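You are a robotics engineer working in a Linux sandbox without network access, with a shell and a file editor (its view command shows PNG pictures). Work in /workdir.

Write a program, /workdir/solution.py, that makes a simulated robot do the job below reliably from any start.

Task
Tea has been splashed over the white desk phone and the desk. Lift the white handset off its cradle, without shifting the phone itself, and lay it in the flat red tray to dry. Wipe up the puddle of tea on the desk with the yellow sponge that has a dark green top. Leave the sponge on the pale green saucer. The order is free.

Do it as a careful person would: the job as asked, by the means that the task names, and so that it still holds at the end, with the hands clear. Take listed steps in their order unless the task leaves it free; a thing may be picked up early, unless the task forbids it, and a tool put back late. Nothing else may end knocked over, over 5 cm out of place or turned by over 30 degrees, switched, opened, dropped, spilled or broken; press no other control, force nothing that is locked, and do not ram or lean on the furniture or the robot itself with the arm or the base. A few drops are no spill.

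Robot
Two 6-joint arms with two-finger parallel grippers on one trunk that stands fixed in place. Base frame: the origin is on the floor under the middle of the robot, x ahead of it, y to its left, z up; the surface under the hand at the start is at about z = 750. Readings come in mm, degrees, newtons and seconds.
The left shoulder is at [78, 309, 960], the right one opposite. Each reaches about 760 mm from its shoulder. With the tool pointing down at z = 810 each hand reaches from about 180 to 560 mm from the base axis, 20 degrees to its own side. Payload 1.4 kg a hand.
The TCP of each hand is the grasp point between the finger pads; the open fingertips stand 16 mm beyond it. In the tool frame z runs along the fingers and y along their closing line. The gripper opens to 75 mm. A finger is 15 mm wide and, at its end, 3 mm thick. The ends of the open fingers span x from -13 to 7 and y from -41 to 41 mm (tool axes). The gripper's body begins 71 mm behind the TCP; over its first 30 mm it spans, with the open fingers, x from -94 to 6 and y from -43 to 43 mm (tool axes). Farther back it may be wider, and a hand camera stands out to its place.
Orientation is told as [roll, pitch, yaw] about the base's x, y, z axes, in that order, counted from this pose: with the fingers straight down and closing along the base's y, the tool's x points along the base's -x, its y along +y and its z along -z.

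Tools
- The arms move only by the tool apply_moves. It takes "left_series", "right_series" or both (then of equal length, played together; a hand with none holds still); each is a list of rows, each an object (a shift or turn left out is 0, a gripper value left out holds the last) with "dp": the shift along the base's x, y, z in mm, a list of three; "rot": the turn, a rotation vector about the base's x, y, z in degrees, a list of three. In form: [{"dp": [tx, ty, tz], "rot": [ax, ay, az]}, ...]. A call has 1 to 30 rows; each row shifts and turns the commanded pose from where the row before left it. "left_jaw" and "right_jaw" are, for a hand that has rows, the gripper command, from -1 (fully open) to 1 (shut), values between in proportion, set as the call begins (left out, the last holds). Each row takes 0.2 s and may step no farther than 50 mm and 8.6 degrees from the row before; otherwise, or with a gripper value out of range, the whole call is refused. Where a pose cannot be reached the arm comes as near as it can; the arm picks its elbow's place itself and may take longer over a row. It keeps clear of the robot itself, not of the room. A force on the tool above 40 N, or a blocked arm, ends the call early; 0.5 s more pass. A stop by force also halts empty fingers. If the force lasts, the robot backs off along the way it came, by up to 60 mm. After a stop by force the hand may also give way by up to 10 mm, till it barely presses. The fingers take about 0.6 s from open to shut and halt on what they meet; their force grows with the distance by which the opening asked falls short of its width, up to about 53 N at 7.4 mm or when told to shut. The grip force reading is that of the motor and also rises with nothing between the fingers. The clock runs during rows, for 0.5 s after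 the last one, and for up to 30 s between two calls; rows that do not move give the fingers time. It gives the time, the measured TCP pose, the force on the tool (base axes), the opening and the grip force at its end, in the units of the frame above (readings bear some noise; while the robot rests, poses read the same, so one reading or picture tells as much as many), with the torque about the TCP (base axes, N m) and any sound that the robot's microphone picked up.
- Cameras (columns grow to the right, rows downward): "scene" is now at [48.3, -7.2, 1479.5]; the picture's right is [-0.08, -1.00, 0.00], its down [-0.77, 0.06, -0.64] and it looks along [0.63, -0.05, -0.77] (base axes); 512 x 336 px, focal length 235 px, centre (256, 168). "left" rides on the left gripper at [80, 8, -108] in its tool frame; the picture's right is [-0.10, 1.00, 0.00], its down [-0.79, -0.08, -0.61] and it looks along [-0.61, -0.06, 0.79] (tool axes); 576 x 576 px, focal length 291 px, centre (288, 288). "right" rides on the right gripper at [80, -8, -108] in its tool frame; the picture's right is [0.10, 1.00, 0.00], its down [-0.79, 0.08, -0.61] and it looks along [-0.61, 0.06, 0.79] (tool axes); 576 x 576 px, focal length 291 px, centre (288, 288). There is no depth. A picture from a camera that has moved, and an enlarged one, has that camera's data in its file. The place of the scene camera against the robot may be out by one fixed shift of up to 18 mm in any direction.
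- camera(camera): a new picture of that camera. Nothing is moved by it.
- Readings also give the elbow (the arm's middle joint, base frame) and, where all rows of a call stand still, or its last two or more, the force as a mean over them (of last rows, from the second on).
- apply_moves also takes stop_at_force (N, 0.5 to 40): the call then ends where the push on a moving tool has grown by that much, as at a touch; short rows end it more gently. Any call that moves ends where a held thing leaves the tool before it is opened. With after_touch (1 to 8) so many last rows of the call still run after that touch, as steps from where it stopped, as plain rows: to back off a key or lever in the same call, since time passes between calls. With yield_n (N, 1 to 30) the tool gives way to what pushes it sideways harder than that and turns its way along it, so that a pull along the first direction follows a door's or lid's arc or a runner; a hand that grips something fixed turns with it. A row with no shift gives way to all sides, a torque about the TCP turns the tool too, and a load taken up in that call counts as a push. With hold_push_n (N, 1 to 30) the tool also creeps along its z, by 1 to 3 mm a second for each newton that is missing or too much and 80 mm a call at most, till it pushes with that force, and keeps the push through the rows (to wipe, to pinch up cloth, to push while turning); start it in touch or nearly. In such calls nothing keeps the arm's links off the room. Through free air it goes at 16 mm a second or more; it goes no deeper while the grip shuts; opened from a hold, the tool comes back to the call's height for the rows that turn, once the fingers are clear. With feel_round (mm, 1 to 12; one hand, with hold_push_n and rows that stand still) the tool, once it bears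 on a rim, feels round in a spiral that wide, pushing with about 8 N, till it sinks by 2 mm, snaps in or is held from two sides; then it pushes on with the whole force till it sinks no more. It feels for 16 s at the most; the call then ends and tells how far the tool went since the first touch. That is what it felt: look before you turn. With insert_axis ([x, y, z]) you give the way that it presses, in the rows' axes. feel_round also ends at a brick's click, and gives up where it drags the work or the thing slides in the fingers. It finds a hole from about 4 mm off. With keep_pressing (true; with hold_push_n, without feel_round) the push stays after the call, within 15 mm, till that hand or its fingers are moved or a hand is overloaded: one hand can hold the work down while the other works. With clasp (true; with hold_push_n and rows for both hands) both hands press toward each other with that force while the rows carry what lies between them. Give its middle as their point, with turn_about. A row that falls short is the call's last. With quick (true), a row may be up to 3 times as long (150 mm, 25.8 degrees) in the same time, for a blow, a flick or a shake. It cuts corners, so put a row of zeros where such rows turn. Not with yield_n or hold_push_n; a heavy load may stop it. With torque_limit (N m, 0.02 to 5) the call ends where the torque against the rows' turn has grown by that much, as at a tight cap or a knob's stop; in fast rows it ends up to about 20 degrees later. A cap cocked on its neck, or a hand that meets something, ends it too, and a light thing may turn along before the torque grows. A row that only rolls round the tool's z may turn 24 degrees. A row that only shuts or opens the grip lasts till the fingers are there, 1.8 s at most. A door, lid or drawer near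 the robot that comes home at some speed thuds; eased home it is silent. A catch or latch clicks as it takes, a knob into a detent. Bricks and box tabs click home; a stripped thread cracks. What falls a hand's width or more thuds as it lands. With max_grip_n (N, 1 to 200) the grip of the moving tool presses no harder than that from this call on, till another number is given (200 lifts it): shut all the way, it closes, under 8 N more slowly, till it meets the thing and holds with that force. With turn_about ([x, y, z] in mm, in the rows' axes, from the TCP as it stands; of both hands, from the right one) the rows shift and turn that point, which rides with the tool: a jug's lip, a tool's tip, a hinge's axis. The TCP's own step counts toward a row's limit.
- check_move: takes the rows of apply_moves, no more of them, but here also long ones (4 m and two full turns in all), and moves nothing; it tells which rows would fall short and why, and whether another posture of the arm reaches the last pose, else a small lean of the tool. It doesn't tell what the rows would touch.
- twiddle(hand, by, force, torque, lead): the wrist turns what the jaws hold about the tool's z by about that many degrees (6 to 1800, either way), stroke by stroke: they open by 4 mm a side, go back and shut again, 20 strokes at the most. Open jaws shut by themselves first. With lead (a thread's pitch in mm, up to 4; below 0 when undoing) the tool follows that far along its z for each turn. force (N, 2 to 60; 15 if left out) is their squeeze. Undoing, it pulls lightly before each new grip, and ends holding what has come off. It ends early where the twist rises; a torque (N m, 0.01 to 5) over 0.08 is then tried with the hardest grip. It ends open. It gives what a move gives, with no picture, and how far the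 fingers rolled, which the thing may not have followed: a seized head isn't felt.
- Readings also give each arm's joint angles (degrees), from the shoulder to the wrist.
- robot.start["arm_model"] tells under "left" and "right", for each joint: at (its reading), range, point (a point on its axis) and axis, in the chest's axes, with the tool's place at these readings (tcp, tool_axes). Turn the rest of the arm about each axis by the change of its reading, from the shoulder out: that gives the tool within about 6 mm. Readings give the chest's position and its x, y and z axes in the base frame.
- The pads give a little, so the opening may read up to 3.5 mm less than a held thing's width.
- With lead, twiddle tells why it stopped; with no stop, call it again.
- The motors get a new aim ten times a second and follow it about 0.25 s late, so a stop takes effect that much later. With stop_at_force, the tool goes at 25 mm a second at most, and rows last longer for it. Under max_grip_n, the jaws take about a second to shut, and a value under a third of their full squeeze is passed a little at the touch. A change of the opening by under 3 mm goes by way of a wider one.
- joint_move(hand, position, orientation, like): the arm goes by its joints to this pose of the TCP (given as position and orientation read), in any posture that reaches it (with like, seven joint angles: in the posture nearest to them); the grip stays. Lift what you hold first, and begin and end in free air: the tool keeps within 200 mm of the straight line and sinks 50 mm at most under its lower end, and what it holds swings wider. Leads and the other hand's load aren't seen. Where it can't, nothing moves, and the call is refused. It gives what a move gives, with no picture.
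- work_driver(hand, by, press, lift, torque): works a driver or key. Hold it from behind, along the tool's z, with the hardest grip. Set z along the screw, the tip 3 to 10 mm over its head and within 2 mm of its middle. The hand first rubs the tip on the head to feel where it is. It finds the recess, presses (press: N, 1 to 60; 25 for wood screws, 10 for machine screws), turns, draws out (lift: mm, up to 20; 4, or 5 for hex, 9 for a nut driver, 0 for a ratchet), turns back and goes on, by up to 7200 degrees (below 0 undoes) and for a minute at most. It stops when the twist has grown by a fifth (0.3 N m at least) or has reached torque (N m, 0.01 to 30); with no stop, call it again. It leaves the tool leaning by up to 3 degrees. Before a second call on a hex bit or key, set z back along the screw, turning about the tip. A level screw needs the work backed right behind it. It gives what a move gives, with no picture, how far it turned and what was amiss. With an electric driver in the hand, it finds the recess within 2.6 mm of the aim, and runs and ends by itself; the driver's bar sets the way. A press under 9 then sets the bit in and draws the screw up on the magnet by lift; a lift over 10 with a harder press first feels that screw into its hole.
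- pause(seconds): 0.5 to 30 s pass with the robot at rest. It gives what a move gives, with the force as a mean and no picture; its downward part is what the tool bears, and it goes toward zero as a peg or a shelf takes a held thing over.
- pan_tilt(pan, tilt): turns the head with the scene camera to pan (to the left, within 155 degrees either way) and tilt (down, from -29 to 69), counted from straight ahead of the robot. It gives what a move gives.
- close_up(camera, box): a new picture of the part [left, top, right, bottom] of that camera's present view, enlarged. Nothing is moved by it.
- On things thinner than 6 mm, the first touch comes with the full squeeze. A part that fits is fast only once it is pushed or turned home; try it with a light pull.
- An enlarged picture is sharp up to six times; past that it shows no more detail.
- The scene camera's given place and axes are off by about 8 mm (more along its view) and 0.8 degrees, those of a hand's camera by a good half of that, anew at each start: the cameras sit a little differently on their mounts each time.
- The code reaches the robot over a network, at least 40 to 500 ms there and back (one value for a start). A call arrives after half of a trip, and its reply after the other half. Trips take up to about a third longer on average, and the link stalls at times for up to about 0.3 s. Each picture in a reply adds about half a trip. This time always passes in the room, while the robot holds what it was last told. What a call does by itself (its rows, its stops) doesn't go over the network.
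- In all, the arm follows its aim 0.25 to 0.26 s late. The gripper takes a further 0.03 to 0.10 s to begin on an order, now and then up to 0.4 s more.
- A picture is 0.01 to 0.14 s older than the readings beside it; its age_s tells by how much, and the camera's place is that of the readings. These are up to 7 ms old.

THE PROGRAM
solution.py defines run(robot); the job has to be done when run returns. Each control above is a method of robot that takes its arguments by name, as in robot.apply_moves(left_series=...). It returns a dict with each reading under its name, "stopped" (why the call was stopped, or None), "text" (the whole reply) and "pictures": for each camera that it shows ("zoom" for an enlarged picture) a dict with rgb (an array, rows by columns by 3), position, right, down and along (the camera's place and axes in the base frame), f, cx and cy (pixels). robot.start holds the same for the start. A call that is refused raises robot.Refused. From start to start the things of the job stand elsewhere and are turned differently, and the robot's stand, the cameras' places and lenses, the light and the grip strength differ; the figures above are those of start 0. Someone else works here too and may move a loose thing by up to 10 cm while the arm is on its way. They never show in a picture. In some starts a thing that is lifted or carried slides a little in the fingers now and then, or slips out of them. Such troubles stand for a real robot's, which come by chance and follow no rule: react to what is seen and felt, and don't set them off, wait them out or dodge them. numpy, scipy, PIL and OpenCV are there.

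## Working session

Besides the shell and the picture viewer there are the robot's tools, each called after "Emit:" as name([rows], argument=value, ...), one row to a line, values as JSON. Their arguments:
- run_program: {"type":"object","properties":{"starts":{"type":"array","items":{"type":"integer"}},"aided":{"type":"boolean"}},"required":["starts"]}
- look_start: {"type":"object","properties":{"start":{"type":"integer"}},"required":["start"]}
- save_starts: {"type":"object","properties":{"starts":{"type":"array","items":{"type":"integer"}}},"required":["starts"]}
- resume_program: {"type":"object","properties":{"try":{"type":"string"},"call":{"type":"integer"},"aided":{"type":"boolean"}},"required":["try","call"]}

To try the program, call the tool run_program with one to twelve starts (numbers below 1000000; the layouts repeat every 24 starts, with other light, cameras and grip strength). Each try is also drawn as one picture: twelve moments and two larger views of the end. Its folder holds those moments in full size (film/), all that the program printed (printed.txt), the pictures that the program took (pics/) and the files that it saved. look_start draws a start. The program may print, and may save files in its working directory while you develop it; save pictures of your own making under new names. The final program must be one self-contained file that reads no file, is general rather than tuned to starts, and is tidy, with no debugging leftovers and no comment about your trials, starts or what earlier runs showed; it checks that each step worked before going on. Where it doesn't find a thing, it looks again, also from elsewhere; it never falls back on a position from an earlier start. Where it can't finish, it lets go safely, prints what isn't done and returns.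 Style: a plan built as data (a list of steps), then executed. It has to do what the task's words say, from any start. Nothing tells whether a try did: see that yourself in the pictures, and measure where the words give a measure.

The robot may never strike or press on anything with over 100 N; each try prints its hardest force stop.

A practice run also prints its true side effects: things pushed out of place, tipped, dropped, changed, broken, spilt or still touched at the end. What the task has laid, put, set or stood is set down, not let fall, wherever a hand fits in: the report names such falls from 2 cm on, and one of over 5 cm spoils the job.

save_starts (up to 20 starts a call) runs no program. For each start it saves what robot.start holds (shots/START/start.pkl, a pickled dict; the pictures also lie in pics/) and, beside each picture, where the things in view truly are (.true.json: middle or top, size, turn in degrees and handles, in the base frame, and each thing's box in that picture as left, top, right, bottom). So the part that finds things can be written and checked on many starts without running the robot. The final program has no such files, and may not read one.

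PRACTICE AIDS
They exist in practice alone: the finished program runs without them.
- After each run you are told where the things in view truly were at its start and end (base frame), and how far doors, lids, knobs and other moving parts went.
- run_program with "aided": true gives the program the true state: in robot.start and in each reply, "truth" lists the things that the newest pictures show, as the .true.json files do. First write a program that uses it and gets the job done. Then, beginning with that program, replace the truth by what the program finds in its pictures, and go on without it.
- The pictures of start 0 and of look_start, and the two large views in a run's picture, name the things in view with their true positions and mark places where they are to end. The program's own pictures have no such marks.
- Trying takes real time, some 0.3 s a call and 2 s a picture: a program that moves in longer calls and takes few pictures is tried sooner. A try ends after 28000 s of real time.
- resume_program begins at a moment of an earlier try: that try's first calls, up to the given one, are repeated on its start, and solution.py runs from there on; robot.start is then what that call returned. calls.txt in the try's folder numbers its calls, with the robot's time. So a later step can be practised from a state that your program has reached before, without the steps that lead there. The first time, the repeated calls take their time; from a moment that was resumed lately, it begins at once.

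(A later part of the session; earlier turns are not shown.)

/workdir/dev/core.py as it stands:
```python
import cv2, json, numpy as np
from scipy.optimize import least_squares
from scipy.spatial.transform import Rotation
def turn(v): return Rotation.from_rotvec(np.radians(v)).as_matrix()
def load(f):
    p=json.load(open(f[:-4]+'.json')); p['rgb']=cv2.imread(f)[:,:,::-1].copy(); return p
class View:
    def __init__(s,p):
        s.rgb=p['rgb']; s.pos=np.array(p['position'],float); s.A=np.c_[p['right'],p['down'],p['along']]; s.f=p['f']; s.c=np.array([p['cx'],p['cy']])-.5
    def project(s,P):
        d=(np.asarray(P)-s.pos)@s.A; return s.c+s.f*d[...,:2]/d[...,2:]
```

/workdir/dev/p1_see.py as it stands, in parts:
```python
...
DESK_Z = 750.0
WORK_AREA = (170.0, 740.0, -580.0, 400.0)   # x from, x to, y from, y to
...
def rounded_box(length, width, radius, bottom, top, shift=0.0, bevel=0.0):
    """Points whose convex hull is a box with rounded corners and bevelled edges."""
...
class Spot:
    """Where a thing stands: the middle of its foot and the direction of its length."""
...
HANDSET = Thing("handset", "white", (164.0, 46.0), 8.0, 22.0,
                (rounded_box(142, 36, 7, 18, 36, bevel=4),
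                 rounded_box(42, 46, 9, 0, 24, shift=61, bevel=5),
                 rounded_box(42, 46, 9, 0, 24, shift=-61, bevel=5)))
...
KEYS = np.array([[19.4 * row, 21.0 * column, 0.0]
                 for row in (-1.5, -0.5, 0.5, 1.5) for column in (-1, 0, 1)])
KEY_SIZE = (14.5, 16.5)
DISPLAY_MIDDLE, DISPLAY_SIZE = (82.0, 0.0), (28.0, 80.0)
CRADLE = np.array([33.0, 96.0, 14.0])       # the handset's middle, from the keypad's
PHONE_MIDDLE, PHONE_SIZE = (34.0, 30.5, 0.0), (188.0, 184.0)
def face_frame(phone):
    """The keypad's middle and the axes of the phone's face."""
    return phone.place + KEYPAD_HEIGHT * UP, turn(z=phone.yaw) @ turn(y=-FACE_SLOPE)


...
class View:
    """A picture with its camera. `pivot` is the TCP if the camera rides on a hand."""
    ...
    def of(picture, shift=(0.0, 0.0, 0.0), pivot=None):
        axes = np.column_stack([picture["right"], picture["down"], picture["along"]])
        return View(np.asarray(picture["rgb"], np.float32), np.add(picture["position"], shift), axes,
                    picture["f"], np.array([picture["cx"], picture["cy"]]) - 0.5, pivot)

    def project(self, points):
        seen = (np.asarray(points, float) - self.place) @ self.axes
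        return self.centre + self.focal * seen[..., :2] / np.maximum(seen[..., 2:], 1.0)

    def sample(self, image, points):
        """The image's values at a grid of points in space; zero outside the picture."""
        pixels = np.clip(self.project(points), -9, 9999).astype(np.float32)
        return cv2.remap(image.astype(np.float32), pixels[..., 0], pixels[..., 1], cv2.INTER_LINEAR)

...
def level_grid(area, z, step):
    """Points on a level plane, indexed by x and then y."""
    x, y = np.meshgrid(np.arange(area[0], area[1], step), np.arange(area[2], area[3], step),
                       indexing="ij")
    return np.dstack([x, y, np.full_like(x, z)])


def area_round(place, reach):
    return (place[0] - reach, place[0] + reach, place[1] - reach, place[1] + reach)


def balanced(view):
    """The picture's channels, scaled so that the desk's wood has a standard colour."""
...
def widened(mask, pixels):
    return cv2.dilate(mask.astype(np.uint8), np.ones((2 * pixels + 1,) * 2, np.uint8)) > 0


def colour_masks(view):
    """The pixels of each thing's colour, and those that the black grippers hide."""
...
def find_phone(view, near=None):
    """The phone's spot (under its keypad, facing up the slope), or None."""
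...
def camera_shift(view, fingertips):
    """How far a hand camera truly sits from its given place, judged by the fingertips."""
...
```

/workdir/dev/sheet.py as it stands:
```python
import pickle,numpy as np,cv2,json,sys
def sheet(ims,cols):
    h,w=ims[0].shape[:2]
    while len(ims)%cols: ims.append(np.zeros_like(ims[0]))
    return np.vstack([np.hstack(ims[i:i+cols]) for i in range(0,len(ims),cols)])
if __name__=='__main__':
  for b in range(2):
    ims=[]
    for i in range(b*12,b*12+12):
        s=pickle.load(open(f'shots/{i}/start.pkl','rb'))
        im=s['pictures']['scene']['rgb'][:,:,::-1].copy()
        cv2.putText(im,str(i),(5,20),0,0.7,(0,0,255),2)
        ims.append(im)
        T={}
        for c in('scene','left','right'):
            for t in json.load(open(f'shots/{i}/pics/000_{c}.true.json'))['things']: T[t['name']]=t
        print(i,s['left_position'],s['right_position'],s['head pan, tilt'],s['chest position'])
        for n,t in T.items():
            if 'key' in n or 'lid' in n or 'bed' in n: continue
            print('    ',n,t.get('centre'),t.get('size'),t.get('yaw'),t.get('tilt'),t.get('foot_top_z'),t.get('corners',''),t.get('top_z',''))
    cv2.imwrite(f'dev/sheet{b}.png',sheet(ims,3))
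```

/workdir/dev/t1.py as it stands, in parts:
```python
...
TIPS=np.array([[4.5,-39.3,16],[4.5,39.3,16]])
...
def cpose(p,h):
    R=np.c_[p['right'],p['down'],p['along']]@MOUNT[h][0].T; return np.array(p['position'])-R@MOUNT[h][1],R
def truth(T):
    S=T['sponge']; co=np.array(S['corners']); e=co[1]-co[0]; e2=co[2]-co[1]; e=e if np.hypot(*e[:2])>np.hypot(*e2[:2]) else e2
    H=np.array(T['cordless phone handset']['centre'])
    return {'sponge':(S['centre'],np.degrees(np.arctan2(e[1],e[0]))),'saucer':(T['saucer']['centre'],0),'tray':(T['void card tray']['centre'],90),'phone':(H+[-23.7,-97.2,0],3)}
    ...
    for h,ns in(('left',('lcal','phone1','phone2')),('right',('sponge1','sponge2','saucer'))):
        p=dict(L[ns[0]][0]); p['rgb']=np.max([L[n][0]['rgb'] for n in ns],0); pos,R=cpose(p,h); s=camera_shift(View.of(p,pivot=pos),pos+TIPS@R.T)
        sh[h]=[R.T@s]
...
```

```bash
cd /workdir; sed -i "s/np.max(\[L\[n\]\[0\]\['rgb'\] for n in ns\],0)/np.max([L[n][0]['rgb'] for n in ns]+[cv2.imread(d+f'\/pics\/000_{h}.png')[:,:,::-1]],0)/; /mounts/d" dev/t1.py; python3 dev/t1.py 2>&1 | sed 's/array//g'
```

```text
runs/006_start1 scene sponge[-12.7  11.3   0.   -0.3] saucer[-19.2   9.8   0.    5.8] tray[-12.9  11.2   0.   -0.8] phone[-8.3 14.8  0.  -0.1] 3 4.8
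    phone1[ 1.1  7.1 -4.  -3. ] phone2[-0.6  4.7 -3.6 -2.9] sponge1[1.2 0.7 3.1 2.4] sponge2[ 2.1 -1.1  0.6  2.1] saucer[-0.1 -0.4 -1.6  1.2] tray[ 1.2  5.2 -4.   1.7]
runs/006_start12 scene sponge[ 3.  -0.   0.   0.8] saucer[ 4.7 -1.3  0.  -1.2] tray[6.1 1.4 0.  0.5] phone[3.1 3.3 0.  1.2] 4 4.0
    phone1[ 8.4  6.  -1.3  1.2] phone2[7.2 2.3 0.3 1.6] sponge1[-4.7  3.9  4.9 -2.5] sponge2[-3.5  1.1  4.8 -2.3] saucer[1.1 0.5 2.7 5.6] tray[-3.7  6.9  1.1 -2.6]
runs/006_start15 scene sponge[-0.  16.2  0.   0.1] saucer[-1.4 16.6  0.  -0.7] tray[ 0.  17.5  0.   0.2] phone[-1.5 18.7  0.   1.2] 4 4.5
    phone1[ 3.3  6.8 -4.2 -2. ] phone2[ 1.3  6.4 -5.2 -2. ] sponge1[-1.4  2.3  2.3  1.2] sponge2[-0.7 -0.2  1.5  0.8] saucer[ 1.5 -2.6 -0.2  1.3] tray[-0.3  4.  -1.2  0.9]
runs/006_start16 scene sponge[-7.6 10.3  0.  -0. ] saucer[-9.1 13.   0.   2.5] tray[-8.2 12.7  0.   0.4] phone[-10.2  11.9   0.    1.3] 4 4.3
    phone1[ 4.4  5.6 -0.8 -0.6] phone2[ 3.9  5.4 -1.4 -1. ] sponge1[-1.5  0.1  2.6 -0.7] sponge2[-1.  -1.2  0.6 -0.9] saucer[ 1.7 -2.1 -1.  -1.1] tray[-2.   1.1 -2.6 -0.4]
runs/006_start2 scene sponge[ 7.8 -4.5  0.   0.8] saucer[ 6.1 -7.3  0.   0.9] tray[14.  -3.   0.   0.3] phone[12.3  3.2  0.   0.8] 4 4.4
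    phone1[ 2.9  6.5 -3.2 -1.3] phone2[ 0.7  6.1 -4.  -1.4] sponge1[-0.3  7.   6.4  1. ] sponge2[-2.1  9.6  4.6  0.7] saucer[ 1.1 -0.7  7.4  4. ] tray[ 2.  11.9  8.4  0.3]
runs/006_start3 scene sponge[-7.7 18.4  0.   0.5] saucer[-7.  12.4  0.  -5.3] tray[-1.1 20.3  0.   0.6] phone[-4.7 25.8  0.   1.5] 4 2.8
    phone1[ 5.8  2.5 -0.4 -0. ] phone2[5.9 0.6 2.6 0.7] sponge1[-2.2 11.2  7.5  0.2] sponge2[-3.5  9.1  7.8 -0.1] saucer[ 0.6 -7.2  8.8  8.5] tray[2.1 8.3 7.6 0. ]
runs/006_start5 scene sponge[-16.7   3.    0.    0.3] saucer[-21.3   6.9   0.    1.4] tray[-20.6   4.1   0.   -0.3] phone[-18.5   2.2   0.    0.4] 3 4.2
    phone1[ 9.7  7.3 -4.7  2.9] phone2[ 6.7  3.6 -4.9  3. ] sponge1[ 4.  -8.2 -1.8  1.9] sponge2[ 2.9 -6.  -3.4  1.9] saucer[ 2.6 -0.7 -4.6  3.7] tray[ 2.7  2.8 -6.6  1.6]
runs/006_start7 scene sponge[-7.   8.3  0.  -0.4] saucer[-8.3 11.2  0.  -0.8] tray[-9.1  7.8  0.  -0.2] phone[-8.2  5.3  0.   0.7] 4 3.1
    phone1[-0.5  7.2 -5.6 -4.6] phone2[-3.1  7.6 -6.2 -4.6] sponge1[ 0.3 -0.8  1.1 -2.9] sponge2[-0.1  0.8 -0.  -2.9] saucer[ 0.3  0.4 -0.7 -2. ] tray[-2.1  3.8 -3.1 -2.3]
```

```bash
cd /workdir; cat > dev/t3.py <<'E'
import sys; sys.path.insert(0,'dev')
from t1 import *
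from sheet import sheet
last={}
oc=View.corrected
def cor(s,*a): last['v']=oc(s,*a); last['a']=np.array(a); return last['v']
View.corrected=cor
def draw(im,v,pts,col,k):
    h=cv2.convexHull(((v.project(pts)+.5)*k).astype(np.float32)); cv2.polylines(im,[np.round(h*8).astype(np.int32)],True,col,1,cv2.LINE_AA,3)
ims=[]
for d in sorted(glob.glob('runs/006_*'))[:6]:
    T,log=pickle.load(open(d+'/log.pkl','rb')); tr=truth(T); L={n:(p,r) for n,p,r in log}
    for n in ('phone2',):
        h='left'; p=L[n][0]; pos,R=cpose(p,h); q=dict(p); q['rgb']=np.max([L[m][0]['rgb'] for m in('lcal','phone1','phone2')],0)
        v=View.of(p,camera_shift(View.of(q,pivot=pos),pos+TIPS@R.T),pos)
        s=find_phone(v,Spot(np.array(tr['phone'][0]),3.)); v=last['v']; print(last['a'])
        o,F=face_frame(Spot(np.r_[s.place[:2],750],s.yaw)); k=1.3
        im=cv2.resize(p['rgb'][:,:,::-1],None,fx=k,fy=k,interpolation=cv2.INTER_CUBIC)
        for so in HANDSET.solids: draw(im,v,o+(so+CRADLE-[0,0,18])@F.T,(0,0,255),k)
        for key in KEYS: draw(im,v,o+(rounded_box(*KEY_SIZE,1,0,0)+key)@F.T,(0,255,0),k)
        draw(im,v,o+(rounded_box(*DISPLAY_SIZE,1,0,0)+[82,0,0])@F.T,(0,255,0),k)
        ims.append(im[:420,:520])
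cv2.imwrite('dev/a.png',sheet(ims,3))
E
python3 dev/t3.py
```

```text
[ 2.3 -0.4  3.9]
[ 1.2  0.9 -3.1]
[ 1.9 -0.5  4.8]
[ 3.   0.5 -1.5]
[ 2.  -0.1  4.2]
[ 1.7  3.  -1.3]
```

View /workdir/dev/a.png

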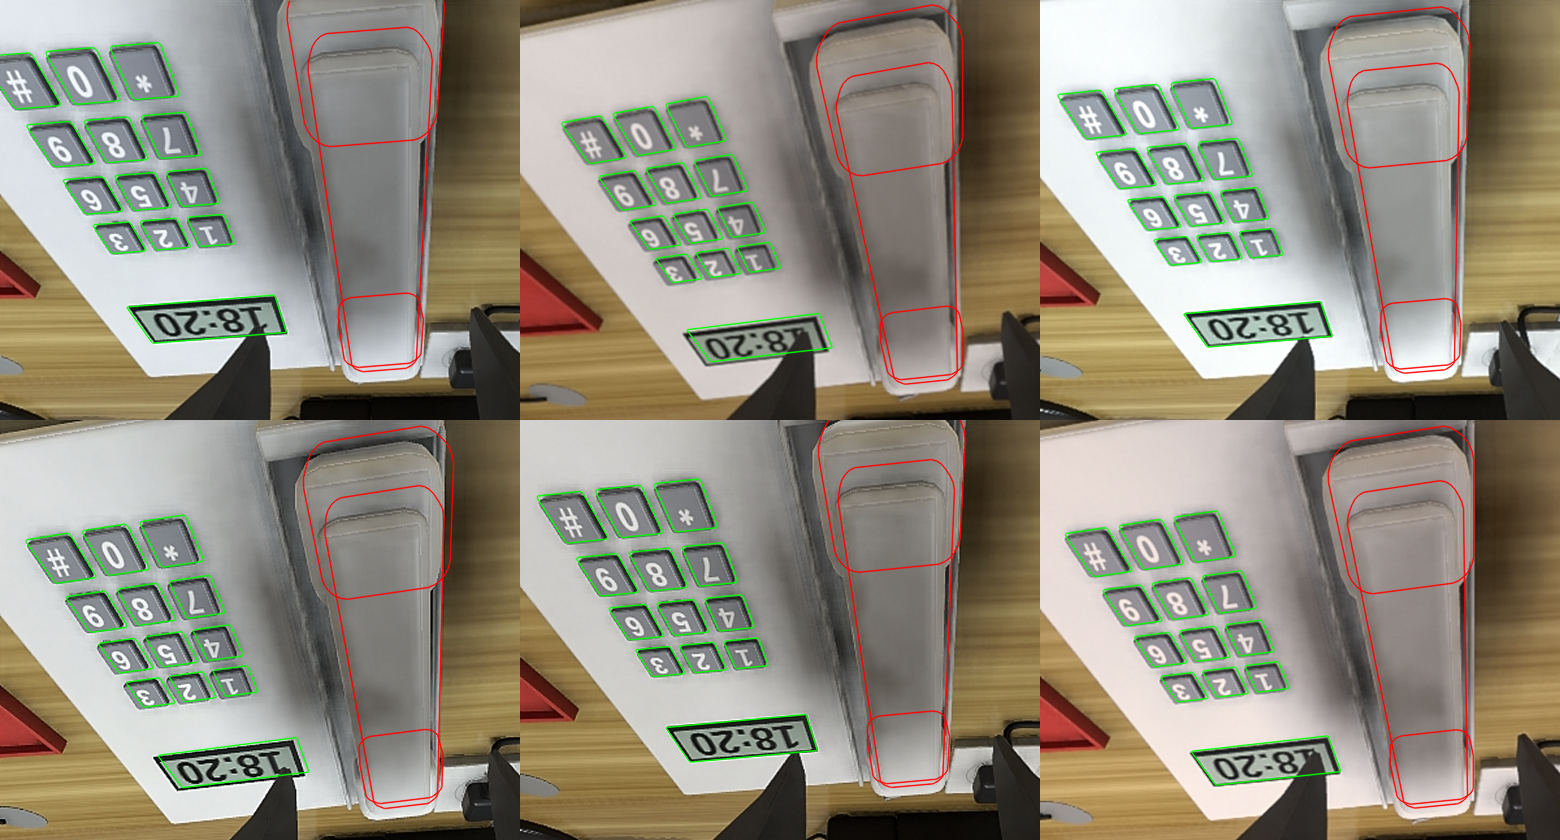

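```bash
cd /workdir; cat > dev/t4.py <<'E'
import sys; sys.path.insert(0,'dev')
from t1 import *
from core import load
from sheet import sheet
ps=[]
for d in sorted(glob.glob('runs/006_*')):
    T,log=pickle.load(open(d+'/log.pkl','rb')); tr=truth(T); L={n:(p,r) for n,p,r in log}
    ps.append((L['puddle'][0],tr['phone'][0][:2]+[-160,-75]))
ps=ps[:4]+[(load('runs/005_start0/pics/037_zoom.png'),np.array([395,70]))]
ims=[]
for p,c in ps:
    v=View.of(p); g=level_grid((c[0]-90,c[0]+90,c[1]-160,c[1]+160),750,1.)
    o=v.sample(v.rgb,g); lg=np.log(cv2.GaussianBlur(o,(0,0),1.2)+5)
    bg=np.dstack([ndimage.median_filter(lg[...,k],size=(1,241),mode='reflect') for k in range(3)]); dd=lg-bg
    f=lambda x,k:np.dstack([np.clip(128+k*x,0,255)]*3)
    ims+= [o[...,::-1],f(dd[...,1],400),f(dd[...,2]-dd[...,0],400),f(dd[...,2],400)]
cv2.imwrite('dev/a.png',sheet([i.astype(np.uint8)[::-1,::-1] for i in ims],4))
E
python3 dev/t4.py
```

```text
(no output)
```

View /workdir/dev/a.png

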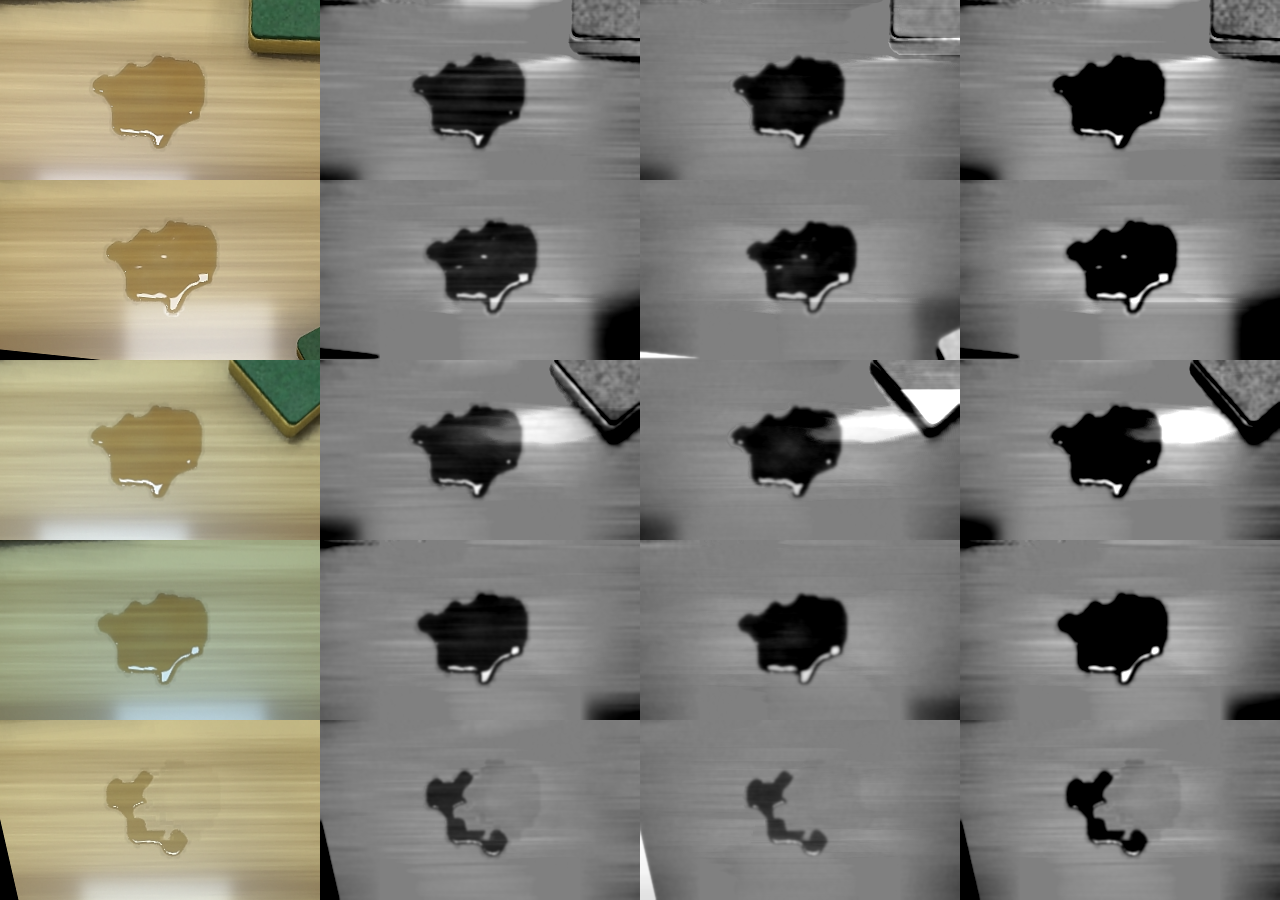

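```bash
cd /workdir; sed -i 's/^CRADLE = np.array(\[33.0, 96.0, 14.0\])/CRADLE = np.array([36.0, 94.5, 14.0])/' dev/p1_see.py
cat > dev/p2_desk.py <<'E'


def wetness(view, area):
    """How much darker and browner than the wood along its grain each desk point is.

    Gives the grid, that measure, and where the desk is bare."""
    grid = level_grid((area[0], area[1], area[2] - 120, area[3] + 120), DESK_Z, 2.0)
    red, green, blue = balanced(view)
    masks = colour_masks(view)
    covered = masks["hidden"] | widened(masks["green"] | masks["red"], 3) | (green < 70)
    bare = view.sample(~covered, grid) > 0.99
    changes = []
    for channel in (red, blue):
        light = np.log(view.sample(channel, grid) + 5.0)
        rows = [np.median(row[ok]) if ok.any() else 0.0 for row, ok in zip(light, bare)]
        light = np.where(bare, light, np.array(rows)[:, None])
        grain = np.array([ndimage.median_filter(row, 131, mode="reflect") for row in light])
        changes.append(grain - light)
    wet = np.minimum(changes[1], 2.2 * (changes[1] - changes[0]))
    inner = np.s_[:, 60:-60]
    return grid[inner], np.clip(wet, 0.0, 0.5)[inner], bare[inner]


def wet_patches(view, area):
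    """Each sharp-edged wet patch on the bare desk, as an array of its points."""
    grid, wet, bare = wetness(view, area)
    labels, count = ndimage.label(ndimage.binary_opening(wet > 0.17, np.ones((2, 2))))
    patches = []
    for label in range(1, count + 1):
        patch = ndimage.binary_fill_holes(labels == label)
        rim = widened(patch, 3) & ~widened(patch, 1)
        edge = patch & widened(~patch, 2)
        if bare[rim].mean() > 0.85 and np.median(wet[edge]) - np.median(wet[rim]) > 0.14:
            patches.append(grid[patch])
    return patches


def find_puddle(view):
    """The points of the largest wet patch, or None."""
    patches = [patch for patch in wet_patches(view, WORK_AREA) if len(patch) > 150]
    return max(patches, key=len, default=None)


def puddle_shift(view, puddle):
    """How far from its supposed points this view shows the puddle; None if it is unclear."""
    low, high = puddle.min(axis=0) - 12, puddle.max(axis=0) + 13
    shape = np.histogram2d(puddle[:, 0], puddle[:, 1],
                           [np.arange(low[k] - 1, high[k], 2.0) for k in (0, 1)])[0]
    _, wet, _ = wetness(view, (low[0] - 40, high[0] + 40, low[1] - 40, high[1] + 40))
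    scores = cv2.matchTemplate(np.minimum(wet, 0.3).astype(np.float32), shape.astype(np.float32),
                               cv2.TM_CCOEFF_NORMED)
    cell = np.unravel_index(scores.argmax(), scores.shape)
    return np.r_[2.0 * np.array(cell) - 40, 0.0] if scores[cell] > 0.65 else None
E
cat > dev/t5.py <<'E'
import sys; sys.path.insert(0,'dev')
from t1 import *
from core import load
exec(open('dev/p2_desk.py').read())
def desc(P): return [(len(p),p.mean(0)[:2]) for p in P]
for d in sorted(glob.glob('runs/006_*')):
    T,log=pickle.load(open(d+'/log.pkl','rb')); tr=truth(T); L={n:(p,r) for n,p,r in log}
    t=time.time(); v=View.of(L['all'][0]); P=wet_patches(v,WORK_AREA); print(d,desc([p for p in P if len(p)>40]),round(time.time()-t,1)); pu=find_puddle(v)
    print('    ',desc(wet_patches(View.of(L['puddle'][0]),area_round(pu.mean(0),90))),'true ~',tr['phone'][0][:2]+[-155,-77],end=' ')
    for n,h in(('lcal','left'),('sponge1','right')):
        p=L[n][0]; print(puddle_shift(View.of(p,pivot=cpose(p,h)[0]),pu),end=' ')
    print()
print(desc(wet_patches(View.of(load('runs/005_start0/pics/037_zoom.png')),area_round([395,70],80))))
for i in range(24):
    s=pickle.load(open(f'shots/{i}/start.pkl','rb')); P=wet_patches(View.of(s['pictures']['scene']),WORK_AREA); print(i,desc([p for p in P if len(p)>150]),end='; ')
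E
python3 dev/t5.py | sed 's/array//g'
```

```text
runs/006_start1 [(70, ([ 171.1, -525.7])), (116, ([332.6, 387.6])), (1604, ([378.8,   8.2])), (925, ([ 375.5, -546. ])), (60, ([362., 387.])), (270, ([469.9, 384.2])), (2397, ([596.3, 260.3])), (79, ([510.7, 384.4])), (50, ([537.4, 380.4])), (148, ([708.8, 381.4]))] 0.9
     [(116, ([508.3, 263.9])), (4, ([529.3, 177.3]))] true ~ [390.3   0.8] None None 
runs/006_start12 [(52, ([188.8, 279. ])), (1450, ([346.5,  96.3])), (1979, ([549.9, 350.5])), (510, ([ 658.8, -538.4])), (132, ([680.7, 301.7]))] 0.8
     [] true ~ [340.3 100.8] None None 
runs/006_start15 [(109, ([337. , 385.4])), (1507, ([389.1,  10.9])), (496, ([481.5, 384.8])), (2904, ([615.6, 267.1])), (104, ([540.7, 385.9])), (55, ([586.7, 379.4]))] 0.7
     [] true ~ [390.3   0.8] None None 
runs/006_start16 [(189, ([ 223.9, -554.7])), (1448, ([384.1, 105.1])), (42, ([ 425.8, -574.9])), (265, ([ 471.9, -572.2])), (52, ([482.5, 174.3])), (2454, ([600.1, 363.1])), (87, ([720.7, 304.9]))] 0.8
     [] true ~ [390.3 100.8] None None 
runs/006_start2 [(202, ([ 213.4, -509.5])), (55, ([237.6, 117.3])), (1543, ([401.1,  95.8])), (2696, ([626.5, 358.1]))] 0.7
     [(39, ([538.2, 282.8]))] true ~ [390.3 100.8] None None 
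runs/006_start3 [(76, ([177.1, 333.2])), (62, ([217. ,  95.2])), (82, ([ 227.8, -564.2])), (1552, ([384.5,  66.7])), (56, ([ 352.5, -473.1])), (2315, ([594.4, 325.3])), (243, ([ 697.9, -566.3]))] 0.8
     [] true ~ [390.3  50.8] None None 
runs/006_start5 [(60, ([ 189., -541.])), (122, ([274.7, 377.1])), (1299, ([327.2,  -3.5])), (88, ([349.3, 373.4])), (475, ([419.2, 365.2])), (2478, ([530.4, 244. ])), (50, ([ 443.4, -340. ])), (87, ([ 471.6, -347.9])), (114, ([475.1, 364.5])), (57, ([519.6, 358.9])), (207, ([558. , 360.5])), (314, ([633.2, 257.3])), (124, ([654.9, 193.2])), (72, ([ 699.3, -252.6])), (86, ([703.4, 360.3])), (288, ([ 732.3, -453.1]))] 0.9
     [(170, ([443.4, 250. ]))] true ~ [340.3   0.8] [20. -6.  0.] None 
runs/006_start7 [(1460, ([386.1,  50.3])), (43, ([486.7,  89.1])), (3260, ([602.5, 306.1])), (41, ([720.5, 235.7]))] 0.5
     [] true ~ [390.3  50.8] None None 
[(87, ([362.7,  54.1])), (431, ([399. ,  97.2]))]
0 [(1542, ([403.5,  59.9])), (3697, ([625.7, 327.8]))]; 1 [(1622, ([388.8,  12. ])), (529, ([485.7, 388.6])), (3033, ([624.6, 271.8])), (160, ([725.1, 387.5]))]; 2 [(1580, ([401.6,  95.8])), (3186, ([622.4, 361.1])), (629, ([ 709.7, -556.4]))]; 3 [(197, ([194.3, 342.2])), (1568, ([390.6,  70.7])), (3230, ([615.4, 340. ]))]; 4 [(454, ([ 330.3, -260.5])), (1468, ([379. ,  31.1])), (480, ([450.5, 390.3])), (3110, ([596.2, 283.6]))]; 5 [(844, ([330.9,   9.3])), (1036, ([416.9, 370.9])), (3149, ([544.2, 251.5])), (831, ([609.7, 369.5])), (244, ([ 706.7, -261.6]))]; 6 [(1495, ([391.8,  96.4])), (3381, ([608.2, 357.4]))]; 7 [(1438, ([385.2,  50.9])), (196, ([ 359.8, -263.9])), (3376, ([596.8, 306.5]))]; 8 [(216, ([ 199.1, -510.8])), (180, ([231.9,  54.2])), (1502, ([390.4, -14.7])), (919, ([466.8, 362.7])), (3178, ([613.6, 241.7])), (241, ([619.4, 359.9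])), (754, ([698.2, 363.1]))]; 9 [(1245, ([396. ,  41.3])), (3693, ([610.2, 303.7])), (200, ([658.9, 396.4]))]; 10 [(1381, ([392. ,  53.2])), (3922, ([608.9, 317.7]))]; 11 [(1481, ([386.8,  39. ])), (161, ([490.5, 396.2])), (3436, ([603.9, 295.1])), (589, ([ 600. , -570.6]))]; 12 [(1505, ([347.6,  96. ])), (3121, ([565.5, 357.7]))]; 13 [(169, ([210.4, 189.7])), (1617, ([391.8, 110.8])), (2520, ([607.5, 372. ])), (1269, ([ 597., -539.]))]; 14 [(173, ([207.4, 335.4])), (1422, ([385. ,  41.4])), (3490, ([608.6, 305.4]))]; 15 [(1468, ([391.2,  12.8])), (2003, ([576.1, 386.7])), (3350, ([613.2, 275.7]))]; 16 [(174, ([209.9, 190.1])), (1393, ([383.9, 103.9])), (3194, ([588.9, 365. ]))]; 17 [(1517, ([332.4,  -1.5])), (882, ([404.4, 377.4])), (412, ([ 366.9, -324.3])), (2770, ([541.7, 256. ])), (415, ([580.4, 377.2])), (427, ([657.4, 382. ])), (283, ([646.3, 264.1])), (228, ([673.8, 198. ])), (326, ([720.4, 380.2]))]; 18 [(183, ([ 176.6, -518.2])), (1503, ([387.3,  54.3])), (3632, ([609.8, 318.9]))]; 19 [(158, ([210.9, 333.9])), (1490, ([392.1,  47.6])), (3279, ([612.1, 308.7])), (1244, ([ 657.9, -562.8]))]; 20 [(202, ([ 248.2, -252.5])), (1489, ([391.2,  34.4])), (3775, ([609.4, 301. ])), (207, ([645.6, 396.1]))]; 21 [(1338, ([350.5,  97.3])), (3229, ([564. , 361.6]))]; 22 [(1396, ([400.4,  88. ])), (2983, ([612.1, 345.1])), (1732, ([ 608.9, -536.6])), (525, ([676.6,  87.9])), (466, ([ 688.2, -457.1]))]; 23 [(1494, ([387.5, -16.8])), (2566, ([583.6, 354.8])), (3301, ([605.6, 236. ])), (404, ([665.8, -22.3])), (267, ([728.7, 173.6]))]; 
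```

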